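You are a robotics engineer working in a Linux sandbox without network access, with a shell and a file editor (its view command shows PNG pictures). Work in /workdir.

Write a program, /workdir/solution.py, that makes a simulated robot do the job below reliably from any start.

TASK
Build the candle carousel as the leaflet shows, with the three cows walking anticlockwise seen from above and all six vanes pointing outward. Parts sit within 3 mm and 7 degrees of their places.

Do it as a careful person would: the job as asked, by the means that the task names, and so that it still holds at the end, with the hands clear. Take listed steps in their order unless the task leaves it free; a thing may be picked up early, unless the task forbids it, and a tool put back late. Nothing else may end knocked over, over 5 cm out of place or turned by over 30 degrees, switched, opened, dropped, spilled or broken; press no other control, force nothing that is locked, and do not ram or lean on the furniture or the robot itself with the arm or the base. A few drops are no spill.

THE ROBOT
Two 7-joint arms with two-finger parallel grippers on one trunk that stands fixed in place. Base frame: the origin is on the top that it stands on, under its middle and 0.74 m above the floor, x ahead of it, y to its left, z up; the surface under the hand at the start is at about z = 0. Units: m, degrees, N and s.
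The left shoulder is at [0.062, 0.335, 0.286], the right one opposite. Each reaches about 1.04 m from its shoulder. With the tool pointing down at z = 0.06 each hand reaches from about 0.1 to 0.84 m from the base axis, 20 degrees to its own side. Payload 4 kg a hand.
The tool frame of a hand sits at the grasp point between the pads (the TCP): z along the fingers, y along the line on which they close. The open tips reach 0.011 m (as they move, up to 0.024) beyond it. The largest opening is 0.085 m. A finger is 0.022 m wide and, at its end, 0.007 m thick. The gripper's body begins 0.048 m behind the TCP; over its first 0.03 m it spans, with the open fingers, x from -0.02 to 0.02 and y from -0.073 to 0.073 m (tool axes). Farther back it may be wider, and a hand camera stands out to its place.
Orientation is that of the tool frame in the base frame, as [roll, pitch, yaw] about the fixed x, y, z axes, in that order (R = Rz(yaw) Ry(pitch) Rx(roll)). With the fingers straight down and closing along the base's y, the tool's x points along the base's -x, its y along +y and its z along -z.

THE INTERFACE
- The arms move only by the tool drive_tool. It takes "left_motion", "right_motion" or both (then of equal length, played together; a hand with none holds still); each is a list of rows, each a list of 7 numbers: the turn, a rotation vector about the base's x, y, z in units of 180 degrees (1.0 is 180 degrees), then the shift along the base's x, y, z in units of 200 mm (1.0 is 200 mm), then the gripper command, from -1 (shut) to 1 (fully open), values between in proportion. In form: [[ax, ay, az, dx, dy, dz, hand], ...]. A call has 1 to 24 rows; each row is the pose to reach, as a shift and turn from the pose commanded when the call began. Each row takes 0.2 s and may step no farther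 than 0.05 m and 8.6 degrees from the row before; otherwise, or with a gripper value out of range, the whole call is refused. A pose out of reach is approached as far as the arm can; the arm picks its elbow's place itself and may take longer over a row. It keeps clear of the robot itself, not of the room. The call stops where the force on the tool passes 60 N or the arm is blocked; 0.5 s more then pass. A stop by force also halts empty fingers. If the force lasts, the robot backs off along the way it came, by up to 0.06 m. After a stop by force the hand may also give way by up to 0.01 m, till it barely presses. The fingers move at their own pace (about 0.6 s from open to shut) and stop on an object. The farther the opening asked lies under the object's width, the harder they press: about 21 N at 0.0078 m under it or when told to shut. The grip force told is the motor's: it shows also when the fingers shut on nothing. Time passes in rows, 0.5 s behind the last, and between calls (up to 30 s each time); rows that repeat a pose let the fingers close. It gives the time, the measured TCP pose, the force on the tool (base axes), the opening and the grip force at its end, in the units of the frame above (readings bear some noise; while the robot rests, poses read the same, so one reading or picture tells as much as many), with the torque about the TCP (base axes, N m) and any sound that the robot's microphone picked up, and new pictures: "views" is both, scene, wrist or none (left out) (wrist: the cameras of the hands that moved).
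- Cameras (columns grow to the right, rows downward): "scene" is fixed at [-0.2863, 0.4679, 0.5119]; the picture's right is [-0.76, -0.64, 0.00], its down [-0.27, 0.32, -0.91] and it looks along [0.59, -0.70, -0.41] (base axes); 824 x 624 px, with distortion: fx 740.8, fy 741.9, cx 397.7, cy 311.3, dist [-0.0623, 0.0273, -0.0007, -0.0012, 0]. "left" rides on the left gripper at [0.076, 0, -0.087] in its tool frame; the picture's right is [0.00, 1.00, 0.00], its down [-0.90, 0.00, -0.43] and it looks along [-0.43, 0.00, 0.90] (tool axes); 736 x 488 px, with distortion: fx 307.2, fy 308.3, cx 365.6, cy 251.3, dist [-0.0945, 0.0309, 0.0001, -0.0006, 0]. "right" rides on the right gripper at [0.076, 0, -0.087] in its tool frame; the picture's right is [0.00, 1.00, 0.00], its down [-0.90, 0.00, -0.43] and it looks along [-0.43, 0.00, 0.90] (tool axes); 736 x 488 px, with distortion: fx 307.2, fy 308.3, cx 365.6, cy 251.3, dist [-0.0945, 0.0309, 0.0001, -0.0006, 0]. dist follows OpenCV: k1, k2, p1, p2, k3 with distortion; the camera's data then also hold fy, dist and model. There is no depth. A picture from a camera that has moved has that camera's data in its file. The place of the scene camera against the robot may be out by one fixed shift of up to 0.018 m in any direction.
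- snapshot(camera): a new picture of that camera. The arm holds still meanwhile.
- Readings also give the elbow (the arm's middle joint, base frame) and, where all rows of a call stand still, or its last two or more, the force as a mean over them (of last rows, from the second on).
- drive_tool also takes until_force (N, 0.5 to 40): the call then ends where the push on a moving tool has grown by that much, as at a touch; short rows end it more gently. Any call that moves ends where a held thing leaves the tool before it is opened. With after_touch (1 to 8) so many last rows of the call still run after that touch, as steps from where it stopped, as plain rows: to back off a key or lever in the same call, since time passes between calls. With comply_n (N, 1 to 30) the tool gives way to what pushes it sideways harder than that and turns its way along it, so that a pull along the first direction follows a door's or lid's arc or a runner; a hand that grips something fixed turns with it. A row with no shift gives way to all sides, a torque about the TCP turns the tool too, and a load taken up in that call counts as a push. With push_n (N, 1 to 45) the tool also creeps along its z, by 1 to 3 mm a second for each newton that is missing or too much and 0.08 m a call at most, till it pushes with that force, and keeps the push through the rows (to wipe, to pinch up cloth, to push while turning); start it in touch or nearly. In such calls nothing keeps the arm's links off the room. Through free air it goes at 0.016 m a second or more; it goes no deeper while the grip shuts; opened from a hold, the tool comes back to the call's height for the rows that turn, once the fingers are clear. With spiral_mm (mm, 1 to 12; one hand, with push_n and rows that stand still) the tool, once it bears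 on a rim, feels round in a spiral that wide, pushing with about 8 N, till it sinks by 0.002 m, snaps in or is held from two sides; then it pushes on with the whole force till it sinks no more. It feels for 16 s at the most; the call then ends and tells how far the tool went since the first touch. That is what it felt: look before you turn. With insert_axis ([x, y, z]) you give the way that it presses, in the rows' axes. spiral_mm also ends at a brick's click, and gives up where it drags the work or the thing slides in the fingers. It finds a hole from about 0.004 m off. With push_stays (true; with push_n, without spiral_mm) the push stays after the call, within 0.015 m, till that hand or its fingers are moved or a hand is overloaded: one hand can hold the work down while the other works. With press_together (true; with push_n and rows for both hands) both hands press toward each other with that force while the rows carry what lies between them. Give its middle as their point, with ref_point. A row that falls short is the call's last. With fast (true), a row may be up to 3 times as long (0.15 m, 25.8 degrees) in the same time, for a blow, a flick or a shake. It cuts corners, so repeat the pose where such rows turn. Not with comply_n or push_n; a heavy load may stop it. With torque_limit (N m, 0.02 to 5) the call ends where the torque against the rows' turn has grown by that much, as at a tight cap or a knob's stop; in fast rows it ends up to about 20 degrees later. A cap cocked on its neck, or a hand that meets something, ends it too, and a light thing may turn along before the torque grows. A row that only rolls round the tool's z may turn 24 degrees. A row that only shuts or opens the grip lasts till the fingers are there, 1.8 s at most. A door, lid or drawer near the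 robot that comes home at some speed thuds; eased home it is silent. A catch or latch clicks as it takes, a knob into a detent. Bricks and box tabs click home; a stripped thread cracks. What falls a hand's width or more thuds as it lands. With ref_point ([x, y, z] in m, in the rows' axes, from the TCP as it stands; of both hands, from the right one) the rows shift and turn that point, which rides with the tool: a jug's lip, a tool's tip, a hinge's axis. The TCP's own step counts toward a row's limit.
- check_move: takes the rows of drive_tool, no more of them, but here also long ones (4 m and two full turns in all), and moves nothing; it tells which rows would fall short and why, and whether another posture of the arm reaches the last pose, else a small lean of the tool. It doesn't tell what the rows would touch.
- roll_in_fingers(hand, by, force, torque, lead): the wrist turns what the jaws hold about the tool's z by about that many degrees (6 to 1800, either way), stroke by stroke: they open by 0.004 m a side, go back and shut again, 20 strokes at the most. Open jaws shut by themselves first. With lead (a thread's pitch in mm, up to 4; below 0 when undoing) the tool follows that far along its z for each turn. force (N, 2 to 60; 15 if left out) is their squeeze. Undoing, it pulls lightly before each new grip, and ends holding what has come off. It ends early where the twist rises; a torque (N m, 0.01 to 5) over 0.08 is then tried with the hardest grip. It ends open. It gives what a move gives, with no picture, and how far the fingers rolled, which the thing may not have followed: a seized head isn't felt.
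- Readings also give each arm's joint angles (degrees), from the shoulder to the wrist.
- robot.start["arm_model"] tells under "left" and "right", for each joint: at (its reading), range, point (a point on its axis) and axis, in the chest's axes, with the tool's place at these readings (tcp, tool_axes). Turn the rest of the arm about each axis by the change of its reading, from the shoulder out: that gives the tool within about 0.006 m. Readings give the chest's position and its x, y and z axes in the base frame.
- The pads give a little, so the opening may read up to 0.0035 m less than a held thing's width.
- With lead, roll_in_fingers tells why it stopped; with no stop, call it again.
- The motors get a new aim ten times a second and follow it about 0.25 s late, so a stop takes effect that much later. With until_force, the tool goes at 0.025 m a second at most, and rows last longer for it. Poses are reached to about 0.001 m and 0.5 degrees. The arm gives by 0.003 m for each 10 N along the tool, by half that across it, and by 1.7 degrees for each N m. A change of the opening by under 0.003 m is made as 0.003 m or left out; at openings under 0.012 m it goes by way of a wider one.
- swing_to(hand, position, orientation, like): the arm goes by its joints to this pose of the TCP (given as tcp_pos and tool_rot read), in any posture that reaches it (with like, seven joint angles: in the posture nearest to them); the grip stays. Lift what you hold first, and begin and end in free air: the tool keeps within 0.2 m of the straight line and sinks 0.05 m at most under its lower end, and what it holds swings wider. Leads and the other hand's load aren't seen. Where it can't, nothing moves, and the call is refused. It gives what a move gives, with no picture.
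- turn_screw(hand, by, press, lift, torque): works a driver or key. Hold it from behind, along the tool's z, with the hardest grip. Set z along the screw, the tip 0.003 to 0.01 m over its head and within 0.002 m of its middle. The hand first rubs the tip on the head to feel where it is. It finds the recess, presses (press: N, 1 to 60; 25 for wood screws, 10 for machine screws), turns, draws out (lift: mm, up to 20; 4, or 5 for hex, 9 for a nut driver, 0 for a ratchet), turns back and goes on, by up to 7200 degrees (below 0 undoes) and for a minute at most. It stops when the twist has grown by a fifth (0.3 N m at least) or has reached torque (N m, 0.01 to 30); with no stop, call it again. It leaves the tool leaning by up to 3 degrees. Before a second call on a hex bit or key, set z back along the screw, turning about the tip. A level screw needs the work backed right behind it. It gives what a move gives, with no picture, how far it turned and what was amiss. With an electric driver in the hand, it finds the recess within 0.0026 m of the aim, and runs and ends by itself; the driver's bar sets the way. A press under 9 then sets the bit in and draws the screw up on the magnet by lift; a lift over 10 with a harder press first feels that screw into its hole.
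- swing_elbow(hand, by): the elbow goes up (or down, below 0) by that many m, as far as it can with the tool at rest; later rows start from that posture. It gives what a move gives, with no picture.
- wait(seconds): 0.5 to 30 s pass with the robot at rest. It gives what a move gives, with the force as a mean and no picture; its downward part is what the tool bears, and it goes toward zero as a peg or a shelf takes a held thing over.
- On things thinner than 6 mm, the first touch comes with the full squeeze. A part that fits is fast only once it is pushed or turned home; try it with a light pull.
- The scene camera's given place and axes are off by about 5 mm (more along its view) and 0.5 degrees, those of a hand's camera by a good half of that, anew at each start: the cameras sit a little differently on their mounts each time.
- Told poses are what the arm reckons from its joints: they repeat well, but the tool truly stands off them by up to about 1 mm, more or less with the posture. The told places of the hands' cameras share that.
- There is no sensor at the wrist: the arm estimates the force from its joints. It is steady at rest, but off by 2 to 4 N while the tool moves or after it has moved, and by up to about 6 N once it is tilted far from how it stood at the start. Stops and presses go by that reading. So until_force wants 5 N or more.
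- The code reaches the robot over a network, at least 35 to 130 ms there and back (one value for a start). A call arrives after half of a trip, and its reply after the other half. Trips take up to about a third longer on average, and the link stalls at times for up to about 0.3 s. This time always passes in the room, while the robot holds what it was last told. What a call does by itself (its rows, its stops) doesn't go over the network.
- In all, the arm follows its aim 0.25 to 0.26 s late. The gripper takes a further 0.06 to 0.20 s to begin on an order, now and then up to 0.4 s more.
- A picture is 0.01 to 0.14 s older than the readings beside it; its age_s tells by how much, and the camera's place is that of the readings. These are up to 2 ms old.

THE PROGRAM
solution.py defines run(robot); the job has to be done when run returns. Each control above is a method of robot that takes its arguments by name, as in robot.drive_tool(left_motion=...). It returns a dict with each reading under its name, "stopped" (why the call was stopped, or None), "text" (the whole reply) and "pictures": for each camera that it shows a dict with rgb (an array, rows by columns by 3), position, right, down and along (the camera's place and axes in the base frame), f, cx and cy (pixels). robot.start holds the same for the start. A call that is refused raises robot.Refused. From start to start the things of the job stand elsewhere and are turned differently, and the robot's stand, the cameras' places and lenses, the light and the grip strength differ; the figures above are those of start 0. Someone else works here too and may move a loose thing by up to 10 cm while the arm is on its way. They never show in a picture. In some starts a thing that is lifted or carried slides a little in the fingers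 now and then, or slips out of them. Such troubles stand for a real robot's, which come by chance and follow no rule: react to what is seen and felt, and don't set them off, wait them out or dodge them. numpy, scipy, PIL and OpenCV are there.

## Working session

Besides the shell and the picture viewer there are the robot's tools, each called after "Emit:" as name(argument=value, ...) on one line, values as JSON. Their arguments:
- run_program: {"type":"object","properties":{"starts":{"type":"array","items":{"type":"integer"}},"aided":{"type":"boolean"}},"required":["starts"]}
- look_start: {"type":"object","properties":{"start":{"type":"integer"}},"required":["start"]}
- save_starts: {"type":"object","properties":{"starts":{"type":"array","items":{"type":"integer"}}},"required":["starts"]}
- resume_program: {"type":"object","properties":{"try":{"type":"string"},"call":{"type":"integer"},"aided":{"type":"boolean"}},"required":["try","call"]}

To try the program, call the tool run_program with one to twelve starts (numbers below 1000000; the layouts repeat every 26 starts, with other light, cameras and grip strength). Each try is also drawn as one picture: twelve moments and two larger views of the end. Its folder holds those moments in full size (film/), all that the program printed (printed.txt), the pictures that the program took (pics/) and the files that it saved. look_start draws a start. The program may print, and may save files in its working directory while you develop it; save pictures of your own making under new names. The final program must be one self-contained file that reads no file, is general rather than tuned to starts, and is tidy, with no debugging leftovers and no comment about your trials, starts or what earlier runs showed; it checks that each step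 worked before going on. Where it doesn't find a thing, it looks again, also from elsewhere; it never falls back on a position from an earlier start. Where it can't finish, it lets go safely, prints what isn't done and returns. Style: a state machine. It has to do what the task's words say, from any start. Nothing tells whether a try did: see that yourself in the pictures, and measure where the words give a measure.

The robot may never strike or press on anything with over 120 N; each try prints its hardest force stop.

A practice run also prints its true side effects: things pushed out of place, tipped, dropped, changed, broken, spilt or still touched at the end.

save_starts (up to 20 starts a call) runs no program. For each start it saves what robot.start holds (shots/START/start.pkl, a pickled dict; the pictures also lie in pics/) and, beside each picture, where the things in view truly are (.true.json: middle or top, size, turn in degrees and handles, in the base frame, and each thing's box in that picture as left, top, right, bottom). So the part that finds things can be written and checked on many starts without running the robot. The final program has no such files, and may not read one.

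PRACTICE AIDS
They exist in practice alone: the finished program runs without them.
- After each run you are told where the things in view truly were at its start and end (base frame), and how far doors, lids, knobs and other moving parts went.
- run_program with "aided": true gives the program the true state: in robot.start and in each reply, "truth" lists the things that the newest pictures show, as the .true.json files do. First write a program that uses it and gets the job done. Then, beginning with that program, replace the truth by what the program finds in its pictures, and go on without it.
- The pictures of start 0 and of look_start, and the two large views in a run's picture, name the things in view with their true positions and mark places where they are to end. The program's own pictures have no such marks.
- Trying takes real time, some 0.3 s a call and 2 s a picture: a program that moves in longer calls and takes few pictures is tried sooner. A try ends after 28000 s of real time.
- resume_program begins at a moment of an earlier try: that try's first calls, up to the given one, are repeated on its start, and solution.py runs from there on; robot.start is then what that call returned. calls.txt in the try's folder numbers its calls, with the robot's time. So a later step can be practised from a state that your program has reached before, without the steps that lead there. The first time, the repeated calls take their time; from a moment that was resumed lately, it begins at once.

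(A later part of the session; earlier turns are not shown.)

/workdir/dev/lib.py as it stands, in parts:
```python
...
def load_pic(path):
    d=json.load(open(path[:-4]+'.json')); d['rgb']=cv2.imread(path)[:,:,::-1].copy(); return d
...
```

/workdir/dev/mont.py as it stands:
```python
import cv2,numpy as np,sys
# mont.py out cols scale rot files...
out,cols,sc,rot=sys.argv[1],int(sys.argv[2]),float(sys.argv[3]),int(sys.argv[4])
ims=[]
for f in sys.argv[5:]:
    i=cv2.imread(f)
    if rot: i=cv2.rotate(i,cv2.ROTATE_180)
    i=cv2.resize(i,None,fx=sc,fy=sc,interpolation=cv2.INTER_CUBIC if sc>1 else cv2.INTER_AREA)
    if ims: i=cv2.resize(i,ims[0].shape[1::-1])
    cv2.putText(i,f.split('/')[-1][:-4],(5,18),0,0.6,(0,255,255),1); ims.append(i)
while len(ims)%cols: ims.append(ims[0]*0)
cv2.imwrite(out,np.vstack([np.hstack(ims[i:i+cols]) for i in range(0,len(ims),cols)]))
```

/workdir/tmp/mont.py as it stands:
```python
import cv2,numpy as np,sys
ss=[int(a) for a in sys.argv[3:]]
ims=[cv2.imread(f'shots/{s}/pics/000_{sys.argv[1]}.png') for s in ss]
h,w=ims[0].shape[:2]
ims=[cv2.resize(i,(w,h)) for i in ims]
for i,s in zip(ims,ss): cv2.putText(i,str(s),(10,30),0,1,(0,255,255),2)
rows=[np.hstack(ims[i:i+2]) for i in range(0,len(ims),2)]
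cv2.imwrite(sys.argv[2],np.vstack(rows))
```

Emit:
run_program(starts=[18,19,20,21,22,23,24,25])

```text
start 18: the program ran to its end; ended at 92 s after 32 calls; force stops 0; side effects: none; picture: runs/008_start18/film.png
truly, at the start (base frame, m): carousel base middle [0.282, -0.08, 0.009], turned -90.0 degrees; carousel platter middle [0.165, 0.116, 0.076], turned -54.0 degrees; wooden cow middle [0.156, -0.035, 0.02], turned -10.0 degrees; wooden cow middle [0.236, -0.191, 0.02], turned 115.0 degrees; wooden cow middle [0.488, -0.375, 0.02], turned 30.0 degrees; carousel pillar middle [0.446, -0.261, 0.082], turned -91.0 degrees; carousel candle middle [0.297, -0.298, 0.045], turned -90.0 degrees; carousel pillar middle [0.445, -0.317, 0.082], turned -91.0 degrees; carousel candle middle [0.357, -0.298, 0.045], turned -90.0 degrees; carousel crossbar middle [0.435, 0.237, 0.006], turned 147.0 degrees; carousel hub middle [0.163, 0.019, 0.013], turned -90.0 degrees; carousel vane middle [0.436, 0.19, 0.011], turned 0.0 degrees; carousel vane middle [0.357, 0.137, 0.01], turned -71.0 degrees; carousel vane middle [0.476, 0.048, 0.011], turned -112.0 degrees; carousel vane middle [0.267, 0.007, 0.022], turned -85.0 degrees; carousel vane middle [0.178, -0.1, 0.01], turned 85.0 degrees
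truly, at the end (base frame, m): carousel base middle [0.282, -0.08, 0.009], turned -90.0 degrees; carousel platter middle [0.165, 0.116, 0.076], turned -54.0 degrees; wooden cow middle [0.156, -0.035, 0.02], turned -10.0 degrees; wooden cow middle [0.236, -0.191, 0.02], turned 115.0 degrees; wooden cow middle [0.488, -0.375, 0.02], turned 30.0 degrees; carousel pillar middle [0.446, -0.261, 0.082], turned -91.0 degrees; carousel candle middle [0.297, -0.298, 0.045], turned -90.0 degrees; carousel pillar middle [0.445, -0.317, 0.082], turned -91.0 degrees; carousel candle middle [0.357, -0.298, 0.045], turned -90.0 degrees; carousel crossbar middle [0.435, 0.237, 0.006], turned 147.0 degrees; carousel hub middle [0.163, 0.019, 0.013], turned -90.0 degrees; carousel vane middle [0.436, 0.19, 0.011], turned 0.0 degrees; carousel vane middle [0.357, 0.137, 0.01], turned -71.0 degrees; carousel vane middle [0.476, 0.048, 0.011], turned -112.0 degrees; carousel vane middle [0.267, 0.007, 0.022], turned -85.0 degrees; carousel vane middle [0.178, -0.1, 0.01], turned 85.0 degrees
real 53 [(60, 10.9), (23, 2.0), (41, 2.8), (97, 5.8), (118, 6.8), (70, 4.5), (84, 5.1), (119, 6.2), (92, 9.6), (104, 7.0), (257, 14.0), (65, 3.9), (108, 7.8), (88, 5.4)]

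start 19: the program ran to its end; ended at 73 s after 28 calls; force stops 0; side effects: none; picture: runs/008_start19/film.png
truly, at the start (base frame, m): carousel base middle [0.281, -0.168, 0.009], turned -89.0 degrees; carousel platter middle [0.224, 0.048, 0.078], turned 93.0 degrees; wooden cow middle [0.151, -0.228, 0.007], turned -15.0 degrees; wooden cow middle [0.417, -0.479, 0.02], turned -4.0 degrees; wooden cow middle [0.358, -0.263, 0.007], turned 4.0 degrees; carousel pillar middle [0.429, -0.335, 0.082], turned -84.0 degrees; carousel candle middle [0.278, -0.405, 0.045], turned -82.0 degrees; carousel pillar middle [0.435, -0.391, 0.082], turned -84.0 degrees; carousel candle middle [0.338, -0.397, 0.045], turned -82.0 degrees; carousel crossbar middle [0.335, 0.032, 0.006], turned -98.0 degrees; carousel hub middle [0.081, -0.152, 0.013], turned -120.0 degrees; carousel vane middle [0.446, 0.103, 0.009], turned -9.0 degrees; carousel vane middle [0.443, -0.021, 0.029], turned 0.0 degrees; carousel vane middle [0.357, -0.079, 0.007], turned -81.0 degrees; carousel vane middle [0.443, -0.147, 0.029], turned 0.0 degrees; carousel vane middle [0.233, -0.091, 0.014], turned -135.0 degrees
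truly, at the end (base frame, m): carousel base middle [0.281, -0.168, 0.009], turned -89.0 degrees; carousel platter middle [0.224, 0.048, 0.078], turned 93.0 degrees; wooden cow middle [0.151, -0.228, 0.007], turned -15.0 degrees; wooden cow middle [0.417, -0.479, 0.02], turned -4.0 degrees; wooden cow middle [0.358, -0.263, 0.007], turned 4.0 degrees; carousel pillar middle [0.429, -0.335, 0.082], turned -84.0 degrees; carousel candle middle [0.278, -0.405, 0.045], turned -82.0 degrees; carousel pillar middle [0.435, -0.391, 0.082], turned -84.0 degrees; carousel candle middle [0.338, -0.397, 0.045], turned -82.0 degrees; carousel crossbar middle [0.335, 0.032, 0.006], turned -98.0 degrees; carousel hub middle [0.081, -0.152, 0.013], turned -120.0 degrees; carousel vane middle [0.446, 0.103, 0.009], turned -9.0 degrees; carousel vane middle [0.443, -0.021, 0.029], turned 0.0 degrees; carousel vane middle [0.357, -0.079, 0.007], turned -81.0 degrees; carousel vane middle [0.443, -0.147, 0.029], turned 0.0 degrees; carousel vane middle [0.233, -0.091, 0.014], turned -135.0 degrees
real 42 [(97, 5.0), (11, 1.2), (24, 1.9), (95, 5.6), (119, 6.8), (18, 1.6), (86, 5.2), (78, 4.0), (74, 6.0), (86, 5.1), (257, 13.7), (66, 3.8), (109, 7.6), (87, 5.1)]

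start 20: the program ran to its end; ended at 83 s after 28 calls; force stops 0; side effects: none; picture: runs/008_start20/film.png
truly, at the start (base frame, m): carousel base middle [0.289, -0.081, 0.009], turned -90.0 degrees; carousel platter middle [0.316, 0.163, 0.082], turned 62.0 degrees; wooden cow middle [0.364, -0.351, 0.02], turned -161.0 degrees; wooden cow middle [0.205, -0.321, 0.02], turned 140.0 degrees; wooden cow middle [0.44, -0.393, 0.02], turned -65.0 degrees; carousel pillar middle [0.433, -0.252, 0.082], turned -90.0 degrees; carousel candle middle [0.297, -0.298, 0.045], turned -90.0 degrees; carousel pillar middle [0.432, -0.308, 0.082], turned -90.0 degrees; carousel candle middle [0.357, -0.298, 0.045], turned -90.0 degrees; carousel crossbar middle [0.322, 0.11, 0.006], turned -94.0 degrees; carousel hub middle [0.096, 0.016, 0.013], turned 1.0 degrees; carousel vane middle [0.463, 0.179, 0.01], turned -18.0 degrees; carousel vane middle [0.396, -0.022, 0.019], turned -24.0 degrees; carousel vane middle [0.143, -0.07, 0.01], turned 94.0 degrees; carousel vane middle [0.122, 0.12, 0.007], turned -156.0 degrees; carousel vane middle [0.316, -0.03, 0.023], turned -94.0 degrees
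truly, at the end (base frame, m): carousel base middle [0.289, -0.081, 0.009], turned -90.0 degrees; carousel platter middle [0.316, 0.163, 0.082], turned 62.0 degrees; wooden cow middle [0.364, -0.351, 0.02], turned -161.0 degrees; wooden cow middle [0.205, -0.321, 0.02], turned 140.0 degrees; wooden cow middle [0.44, -0.393, 0.02], turned -65.0 degrees; carousel pillar middle [0.433, -0.252, 0.082], turned -90.0 degrees; carousel candle middle [0.297, -0.298, 0.045], turned -90.0 degrees; carousel pillar middle [0.432, -0.308, 0.082], turned -90.0 degrees; carousel candle middle [0.357, -0.298, 0.045], turned -90.0 degrees; carousel crossbar middle [0.322, 0.11, 0.006], turned -94.0 degrees; carousel hub middle [0.096, 0.016, 0.013], turned 1.0 degrees; carousel vane middle [0.396, -0.022, 0.019], turned -24.0 degrees; carousel vane middle [0.143, -0.07, 0.01], turned 94.0 degrees; carousel vane middle [0.122, 0.12, 0.007], turned -156.0 degrees; carousel vane middle [0.316, -0.03, 0.023], turned -94.0 degrees; carousel vane middle [0.188, -0.241, 0.01], turned 164.0 degrees
real 48 [(134, 6.6), (23, 2.1), (42, 2.8), (97, 5.8), (118, 6.9), (70, 4.5), (85, 5.1), (119, 6.2), (60, 6.2), (88, 5.5), (257, 13.9), (65, 3.9), (108, 7.8), (88, 5.4)]

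start 21: the program ran to its end; ended at 92 s after 33 calls; force stops 0; side effects: none; picture: runs/008_start21/film.png
truly, at the start (base frame, m): carousel base middle [0.282, -0.08, 0.009], turned -90.0 degrees; carousel platter middle [0.184, 0.087, 0.093], turned -71.0 degrees; wooden cow middle [0.228, -0.255, 0.02], turned 22.0 degrees; wooden cow middle [0.256, -0.322, 0.02], turned 28.0 degrees; wooden cow middle [0.451, -0.371, 0.02], turned -171.0 degrees; carousel pillar middle [0.454, -0.265, 0.082], turned -95.0 degrees; carousel candle middle [0.307, -0.314, 0.045], turned -88.0 degrees; carousel pillar middle [0.45, -0.321, 0.082], turned -95.0 degrees; carousel candle middle [0.367, -0.311, 0.045], turned -88.0 degrees; carousel crossbar middle [0.321, 0.142, 0.006], turned -94.0 degrees; carousel hub middle [0.13, -0.06, 0.013], turned -176.0 degrees; carousel vane middle [0.383, 0.239, 0.007], turned 168.0 degrees; carousel vane middle [0.401, 0.174, 0.01], turned 11.0 degrees; carousel vane middle [0.362, -0.156, 0.009], turned -141.0 degrees; carousel vane middle [0.484, 0.232, 0.01], turned 86.0 degrees; carousel vane middle [0.184, -0.192, 0.01], turned -176.0 degrees
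truly, at the end (base frame, m): carousel base middle [0.282, -0.08, 0.009], turned -90.0 degrees; carousel platter middle [0.184, 0.087, 0.093], turned -71.0 degrees; wooden cow middle [0.228, -0.255, 0.02], turned 22.0 degrees; wooden cow middle [0.256, -0.322, 0.02], turned 28.0 degrees; wooden cow middle [0.451, -0.371, 0.02], turned -171.0 degrees; carousel pillar middle [0.454, -0.265, 0.082], turned -95.0 degrees; carousel candle middle [0.307, -0.314, 0.045], turned -88.0 degrees; carousel pillar middle [0.45, -0.321, 0.082], turned -95.0 degrees; carousel candle middle [0.367, -0.311, 0.045], turned -88.0 degrees; carousel crossbar middle [0.321, 0.142, 0.006], turned -94.0 degrees; carousel hub middle [0.13, -0.06, 0.013], turned -176.0 degrees; carousel vane middle [0.383, 0.239, 0.007], turned 168.0 degrees; carousel vane middle [0.401, 0.174, 0.01], turned 11.0 degrees; carousel vane middle [0.362, -0.156, 0.009], turned -141.0 degrees; carousel vane middle [0.484, 0.232, 0.01], turned 86.0 degrees; carousel vane middle [0.184, -0.192, 0.01], turned -176.0 degrees
real 51 [(67, 14.2), (17, 1.7), (41, 2.6), (97, 5.7), (117, 6.7), (70, 4.3), (84, 5.0), (119, 6.1), (85, 9.7), (85, 5.2), (258, 13.6), (66, 3.8), (108, 7.6), (88, 5.2)]

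start 22: the program ran to its end; ended at 72 s after 28 calls; force stops 0; side effects: none; picture: runs/008_start22/film.png
truly, at the start (base frame, m): carousel base middle [0.282, -0.08, 0.009], turned -90.0 degrees; carousel platter middle [0.127, 0.206, 0.079], turned -130.0 degrees; wooden cow middle [0.139, 0.023, 0.02], turned -93.0 degrees; wooden cow middle [0.45, -0.367, 0.02], turned 5.0 degrees; wooden cow middle [0.347, -0.336, 0.02], turned 166.0 degrees; carousel pillar middle [0.441, -0.26, 0.082], turned -93.0 degrees; carousel candle middle [0.297, -0.298, 0.045], turned -90.0 degrees; carousel pillar middle [0.438, -0.315, 0.082], turned -93.0 degrees; carousel candle middle [0.357, -0.298, 0.045], turned -90.0 degrees; carousel crossbar middle [0.249, 0.042, 0.006], turned 2.0 degrees; carousel hub middle [0.304, 0.129, 0.013], turned 34.0 degrees; carousel vane middle [0.512, 0.21, 0.01], turned 84.0 degrees; carousel vane middle [0.314, -0.171, 0.011], turned 20.0 degrees; carousel vane middle [0.162, -0.121, 0.009], turned -78.0 degrees; carousel vane middle [0.311, -0.022, 0.023], turned -122.0 degrees; carousel vane middle [0.434, -0.026, 0.029], turned -162.0 degrees
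truly, at the end (base frame, m): carousel base middle [0.282, -0.08, 0.009], turned -90.0 degrees; carousel platter middle [0.127, 0.206, 0.079], turned -130.0 degrees; wooden cow middle [0.139, 0.023, 0.02], turned -93.0 degrees; wooden cow middle [0.45, -0.367, 0.02], turned 5.0 degrees; wooden cow middle [0.347, -0.336, 0.02], turned 166.0 degrees; carousel pillar middle [0.441, -0.26, 0.082], turned -93.0 degrees; carousel candle middle [0.297, -0.298, 0.045], turned -90.0 degrees; carousel pillar middle [0.438, -0.315, 0.082], turned -93.0 degrees; carousel candle middle [0.357, -0.298, 0.045], turned -90.0 degrees; carousel crossbar middle [0.249, 0.042, 0.006], turned 2.0 degrees; carousel hub middle [0.304, 0.129, 0.013], turned 34.0 degrees; carousel vane middle [0.512, 0.21, 0.01], turned 84.0 degrees; carousel vane middle [0.314, -0.171, 0.011], turned 20.0 degrees; carousel vane middle [0.162, -0.121, 0.009], turned -78.0 degrees; carousel vane middle [0.311, -0.022, 0.023], turned -122.0 degrees; carousel vane middle [0.434, -0.026, 0.029], turned -162.0 degrees
real 41 [(82, 4.3), (9, 1.1), (25, 2.1), (95, 5.5), (119, 6.8), (18, 1.6), (86, 5.2), (78, 4.1), (82, 6.2), (87, 5.1), (258, 13.6), (65, 3.9), (109, 7.5), (88, 5.2)]

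start 23: the program ran to its end; ended at 77 s after 29 calls; force stops 0; side effects: none; picture: runs/008_start23/film.png
truly, at the start (base frame, m): carousel base middle [0.282, -0.18, 0.009], turned -90.0 degrees; carousel platter middle [0.183, 0.087, 0.091], turned -7.0 degrees; wooden cow middle [0.281, -0.437, 0.02], turned -17.0 degrees; wooden cow middle [0.519, -0.445, 0.02], turned 121.0 degrees; wooden cow middle [0.165, -0.089, 0.02], turned 178.0 degrees; carousel pillar middle [0.449, -0.33, 0.082], turned -95.0 degrees; carousel candle middle [0.297, -0.398, 0.045], turned -90.0 degrees; carousel pillar middle [0.444, -0.386, 0.082], turned -95.0 degrees; carousel candle middle [0.357, -0.398, 0.045], turned -90.0 degrees; carousel crossbar middle [0.328, 0.015, 0.006], turned 97.0 degrees; carousel hub middle [0.041, -0.155, 0.013], turned -107.0 degrees; carousel vane middle [0.428, -0.016, 0.029], turned 173.0 degrees; carousel vane middle [0.437, -0.076, 0.029], turned 179.0 degrees; carousel vane middle [0.206, -0.227, 0.014], turned 2.0 degrees; carousel vane middle [0.32, -0.112, 0.023], turned 179.0 degrees; carousel vane middle [0.445, -0.493, 0.01], turned -124.0 degrees
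truly, at the end (base frame, m): carousel base middle [0.282, -0.18, 0.009], turned -90.0 degrees; carousel platter middle [0.183, 0.087, 0.091], turned -7.0 degrees; wooden cow middle [0.281, -0.437, 0.02], turned -17.0 degrees; wooden cow middle [0.519, -0.445, 0.02], turned 121.0 degrees; wooden cow middle [0.165, -0.089, 0.02], turned 178.0 degrees; carousel pillar middle [0.449, -0.33, 0.082], turned -95.0 degrees; carousel candle middle [0.297, -0.398, 0.045], turned -90.0 degrees; carousel pillar middle [0.444, -0.386, 0.082], turned -95.0 degrees; carousel candle middle [0.357, -0.398, 0.045], turned -90.0 degrees; carousel crossbar middle [0.328, 0.015, 0.006], turned 97.0 degrees; carousel hub middle [0.041, -0.155, 0.013], turned -107.0 degrees; carousel vane middle [0.428, -0.016, 0.029], turned 173.0 degrees; carousel vane middle [0.437, -0.076, 0.029], turned 179.0 degrees; carousel vane middle [0.206, -0.227, 0.014], turned 2.0 degrees; carousel vane middle [0.32, -0.112, 0.023], turned 179.0 degrees; carousel vane middle [0.445, -0.493, 0.01], turned -124.0 degrees
real 45 [(57, 3.3), (10, 1.2), (23, 2.0), (96, 5.7), (119, 6.7), (18, 1.7), (86, 5.2), (79, 4.2), (87, 11.1), (94, 5.2), (257, 13.6), (66, 3.9), (108, 7.6), (88, 5.2)]

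start 24: the program ran to its end; ended at 83 s after 28 calls; force stops 0; side effects: none; picture: runs/008_start24/film.png
truly, at the start (base frame, m): carousel base middle [0.276, -0.087, 0.009], turned -90.0 degrees; carousel platter middle [0.129, 0.121, 0.079], turned 77.0 degrees; wooden cow middle [0.201, -0.168, 0.02], turned -160.0 degrees; wooden cow middle [0.246, -0.369, 0.02], turned 111.0 degrees; wooden cow middle [0.206, 0.021, 0.02], turned 2.0 degrees; carousel pillar middle [0.445, -0.249, 0.082], turned -80.0 degrees; carousel candle middle [0.308, -0.309, 0.045], turned -87.0 degrees; carousel pillar middle [0.456, -0.304, 0.082], turned -80.0 degrees; carousel candle middle [0.368, -0.306, 0.045], turned -87.0 degrees; carousel crossbar middle [0.34, 0.117, 0.006], turned -93.0 degrees; carousel vane middle [0.407, 0.225, 0.01], turned 163.0 degrees; carousel vane middle [0.373, 0.085, 0.023], turned -12.0 degrees; carousel vane middle [0.383, -0.084, 0.009], turned -98.0 degrees; carousel vane middle [0.443, -0.047, 0.029], turned 0.0 degrees; carousel vane middle [0.497, 0.199, 0.01], turned 98.0 degrees; carousel vane middle [0.443, -0.173, 0.029], turned 0.0 degrees
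truly, at the end (base frame, m): carousel base middle [0.276, -0.087, 0.009], turned -90.0 degrees; carousel platter middle [0.129, 0.121, 0.079], turned 77.0 degrees; wooden cow middle [0.201, -0.168, 0.02], turned -160.0 degrees; wooden cow middle [0.246, -0.369, 0.02], turned 111.0 degrees; wooden cow middle [0.206, 0.021, 0.02], turned 2.0 degrees; carousel pillar middle [0.445, -0.249, 0.082], turned -80.0 degrees; carousel candle middle [0.308, -0.309, 0.045], turned -87.0 degrees; carousel pillar middle [0.456, -0.304, 0.082], turned -80.0 degrees; carousel candle middle [0.368, -0.306, 0.045], turned -87.0 degrees; carousel crossbar middle [0.34, 0.117, 0.006], turned -93.0 degrees; carousel hub middle [0.098, 0.005, 0.013], turned 20.0 degrees; carousel vane middle [0.407, 0.225, 0.01], turned 163.0 degrees; carousel vane middle [0.373, 0.085, 0.023], turned -12.0 degrees; carousel vane middle [0.383, -0.084, 0.009], turned -98.0 degrees; carousel vane middle [0.443, -0.047, 0.029], turned 0.0 degrees; carousel vane middle [0.443, -0.173, 0.029], turned 0.0 degrees
real 47 [(133, 6.6), (17, 1.7), (41, 2.9), (97, 5.9), (118, 6.8), (69, 4.6), (85, 5.2), (120, 6.2), (60, 6.3), (85, 5.3), (257, 13.8), (66, 4.0), (109, 7.9), (88, 5.4)]

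start 25: the program ran to its end; ended at 80 s after 27 calls; force stops 0; side effects: none; picture: runs/008_start25/film.png
truly, at the start (base frame, m): carousel base middle [0.282, -0.08, 0.009], turned -90.0 degrees; carousel platter middle [0.082, 0.184, 0.076], turned 41.0 degrees; wooden cow middle [0.146, -0.195, 0.02], turned -122.0 degrees; wooden cow middle [0.204, -0.198, 0.02], turned -34.0 degrees; wooden cow middle [0.178, -0.333, 0.019], turned 44.0 degrees; carousel pillar middle [0.449, -0.278, 0.082], turned -103.0 degrees; carousel candle middle [0.282, -0.342, 0.045], turned -98.0 degrees; carousel pillar middle [0.437, -0.333, 0.082], turned -103.0 degrees; carousel candle middle [0.342, -0.35, 0.045], turned -98.0 degrees; carousel crossbar middle [0.332, 0.121, 0.006], turned -100.0 degrees; carousel hub middle [0.107, -0.032, 0.013], turned 25.0 degrees; carousel vane middle [0.417, 0.215, 0.01], turned -133.0 degrees; carousel vane middle [0.347, -0.042, 0.023], turned 160.0 degrees; carousel vane middle [0.367, 0.09, 0.007], turned 67.0 degrees; carousel vane middle [0.229, 0.024, 0.01], turned -29.0 degrees; carousel vane middle [0.208, -0.179, 0.009], turned -13.0 degrees
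truly, at the end (base frame, m): carousel base middle [0.282, -0.08, 0.009], turned -90.0 degrees; carousel platter middle [0.082, 0.184, 0.076], turned 41.0 degrees; wooden cow middle [0.146, -0.195, 0.02], turned -122.0 degrees; wooden cow middle [0.204, -0.198, 0.02], turned -34.0 degrees; wooden cow middle [0.178, -0.333, 0.019], turned 44.0 degrees; carousel pillar middle [0.449, -0.278, 0.082], turned -103.0 degrees; carousel candle middle [0.282, -0.342, 0.045], turned -98.0 degrees; carousel pillar middle [0.437, -0.333, 0.082], turned -103.0 degrees; carousel candle middle [0.342, -0.35, 0.045], turned -98.0 degrees; carousel crossbar middle [0.332, 0.121, 0.006], turned -100.0 degrees; carousel hub middle [0.107, -0.032, 0.013], turned 25.0 degrees; carousel vane middle [0.417, 0.215, 0.01], turned -133.0 degrees; carousel vane middle [0.347, -0.042, 0.023], turned 160.0 degrees; carousel vane middle [0.367, 0.09, 0.007], turned 67.0 degrees; carousel vane middle [0.229, 0.024, 0.01], turned -29.0 degrees; carousel vane middle [0.208, -0.179, 0.009], turned -13.0 degrees
real 46 [(134, 6.6), (15, 1.6), (41, 2.7), (97, 5.8), (118, 6.7), (70, 4.5), (85, 5.0), (119, 6.2), (59, 6.1), (89, 5.2), (257, 13.8), (66, 3.9), (109, 6.4), (88, 5.2)]
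```

```bash
cd /workdir; cat >> dev/lib.py <<'E'
def survey_pics(s):
    return [load_pic(f) for f in sorted(glob.glob(f'/workdir/runs/00[678]_start{s}/pics/*.png')) if '000_' not in f]
def survey_files(s):
    return [f for f in sorted(glob.glob(f'/workdir/runs/00[678]_start{s}/pics/*.png')) if '000_' not in f]
def truth(s):
    return json.load(open(f'/workdir/shots/{s%26}/pics/000_scene.true.json'))['things']
E
python3 dev/mont.py tmp/m.png 3 0.85 0 $(ls runs/007_start10/pics/*.png | grep -v 000_)
```

```text
(no output)
```

View /workdir/tmp/m.png

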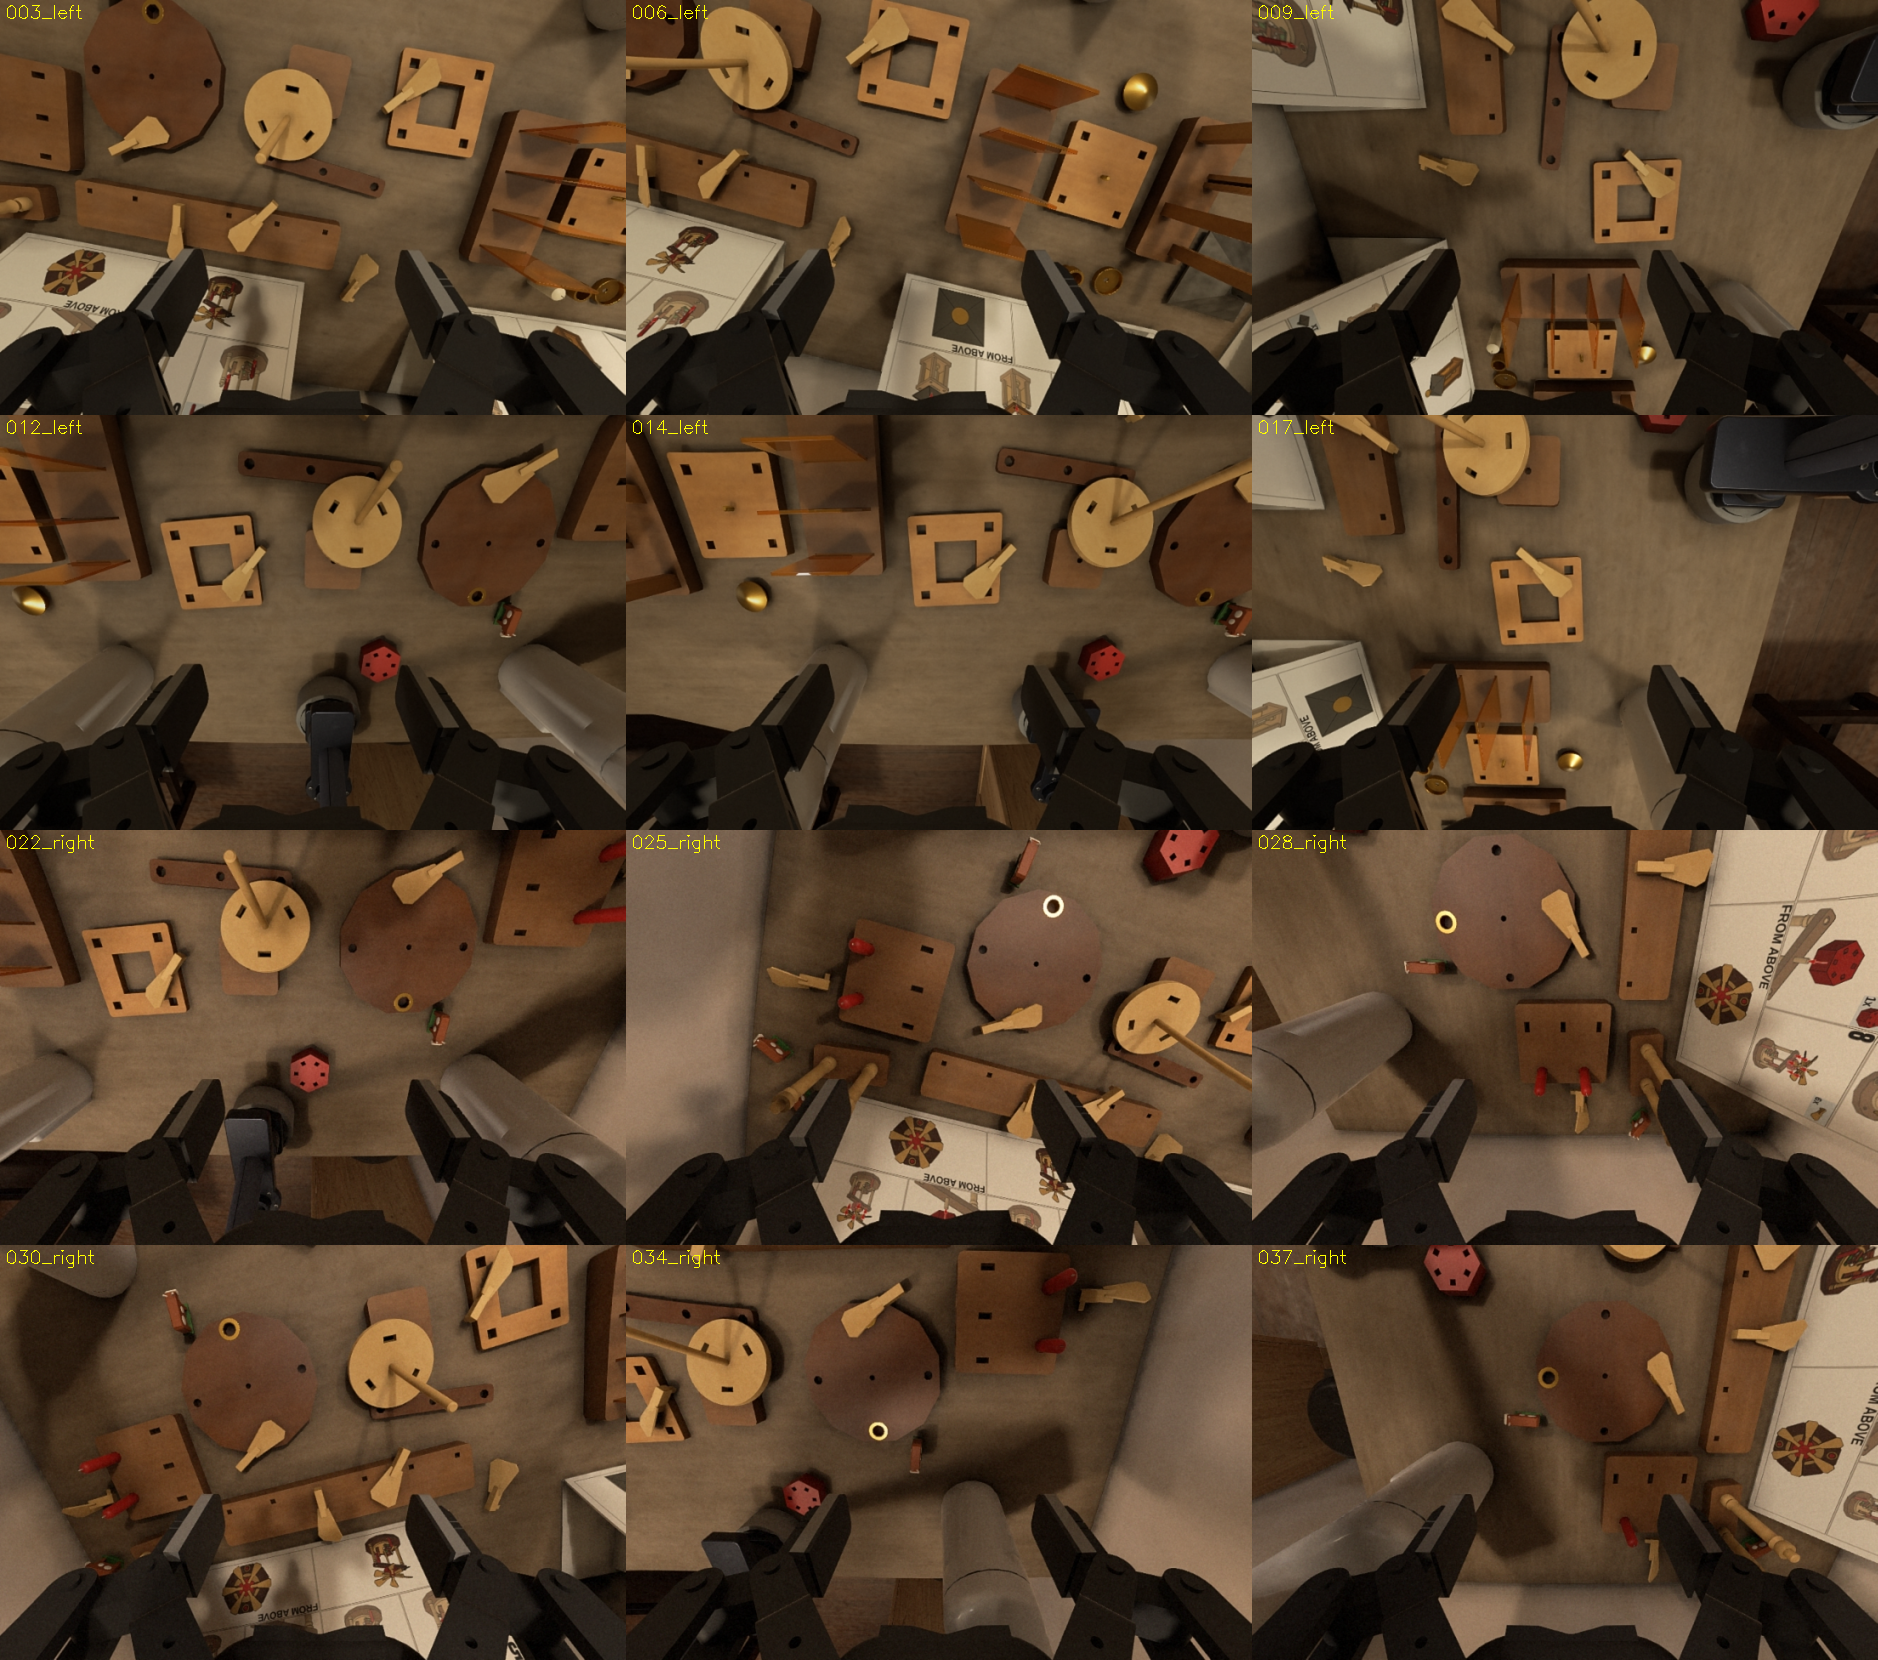

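```bash
cd /workdir; ls; ls src dev; wc -l src/* dev/*
```

```text
dev
pics
runs
shots
solution.py
src
start0
tmp
dev:
base0.py
build.py
crop.py
fake.py
lib.py
mont.py
x_close.py
x_survey.py

src:
a_geometry.py
b_solids.py
d_kinematics.py
e_arm.py
  106 src/a_geometry.py
  132 src/b_solids.py
   91 src/d_kinematics.py
  214 src/e_arm.py
   37 dev/base0.py
    4 dev/build.py
   14 dev/crop.py
   25 dev/fake.py
   29 dev/lib.py
   12 dev/mont.py
   42 dev/x_close.py
   25 dev/x_survey.py
  731 total
```

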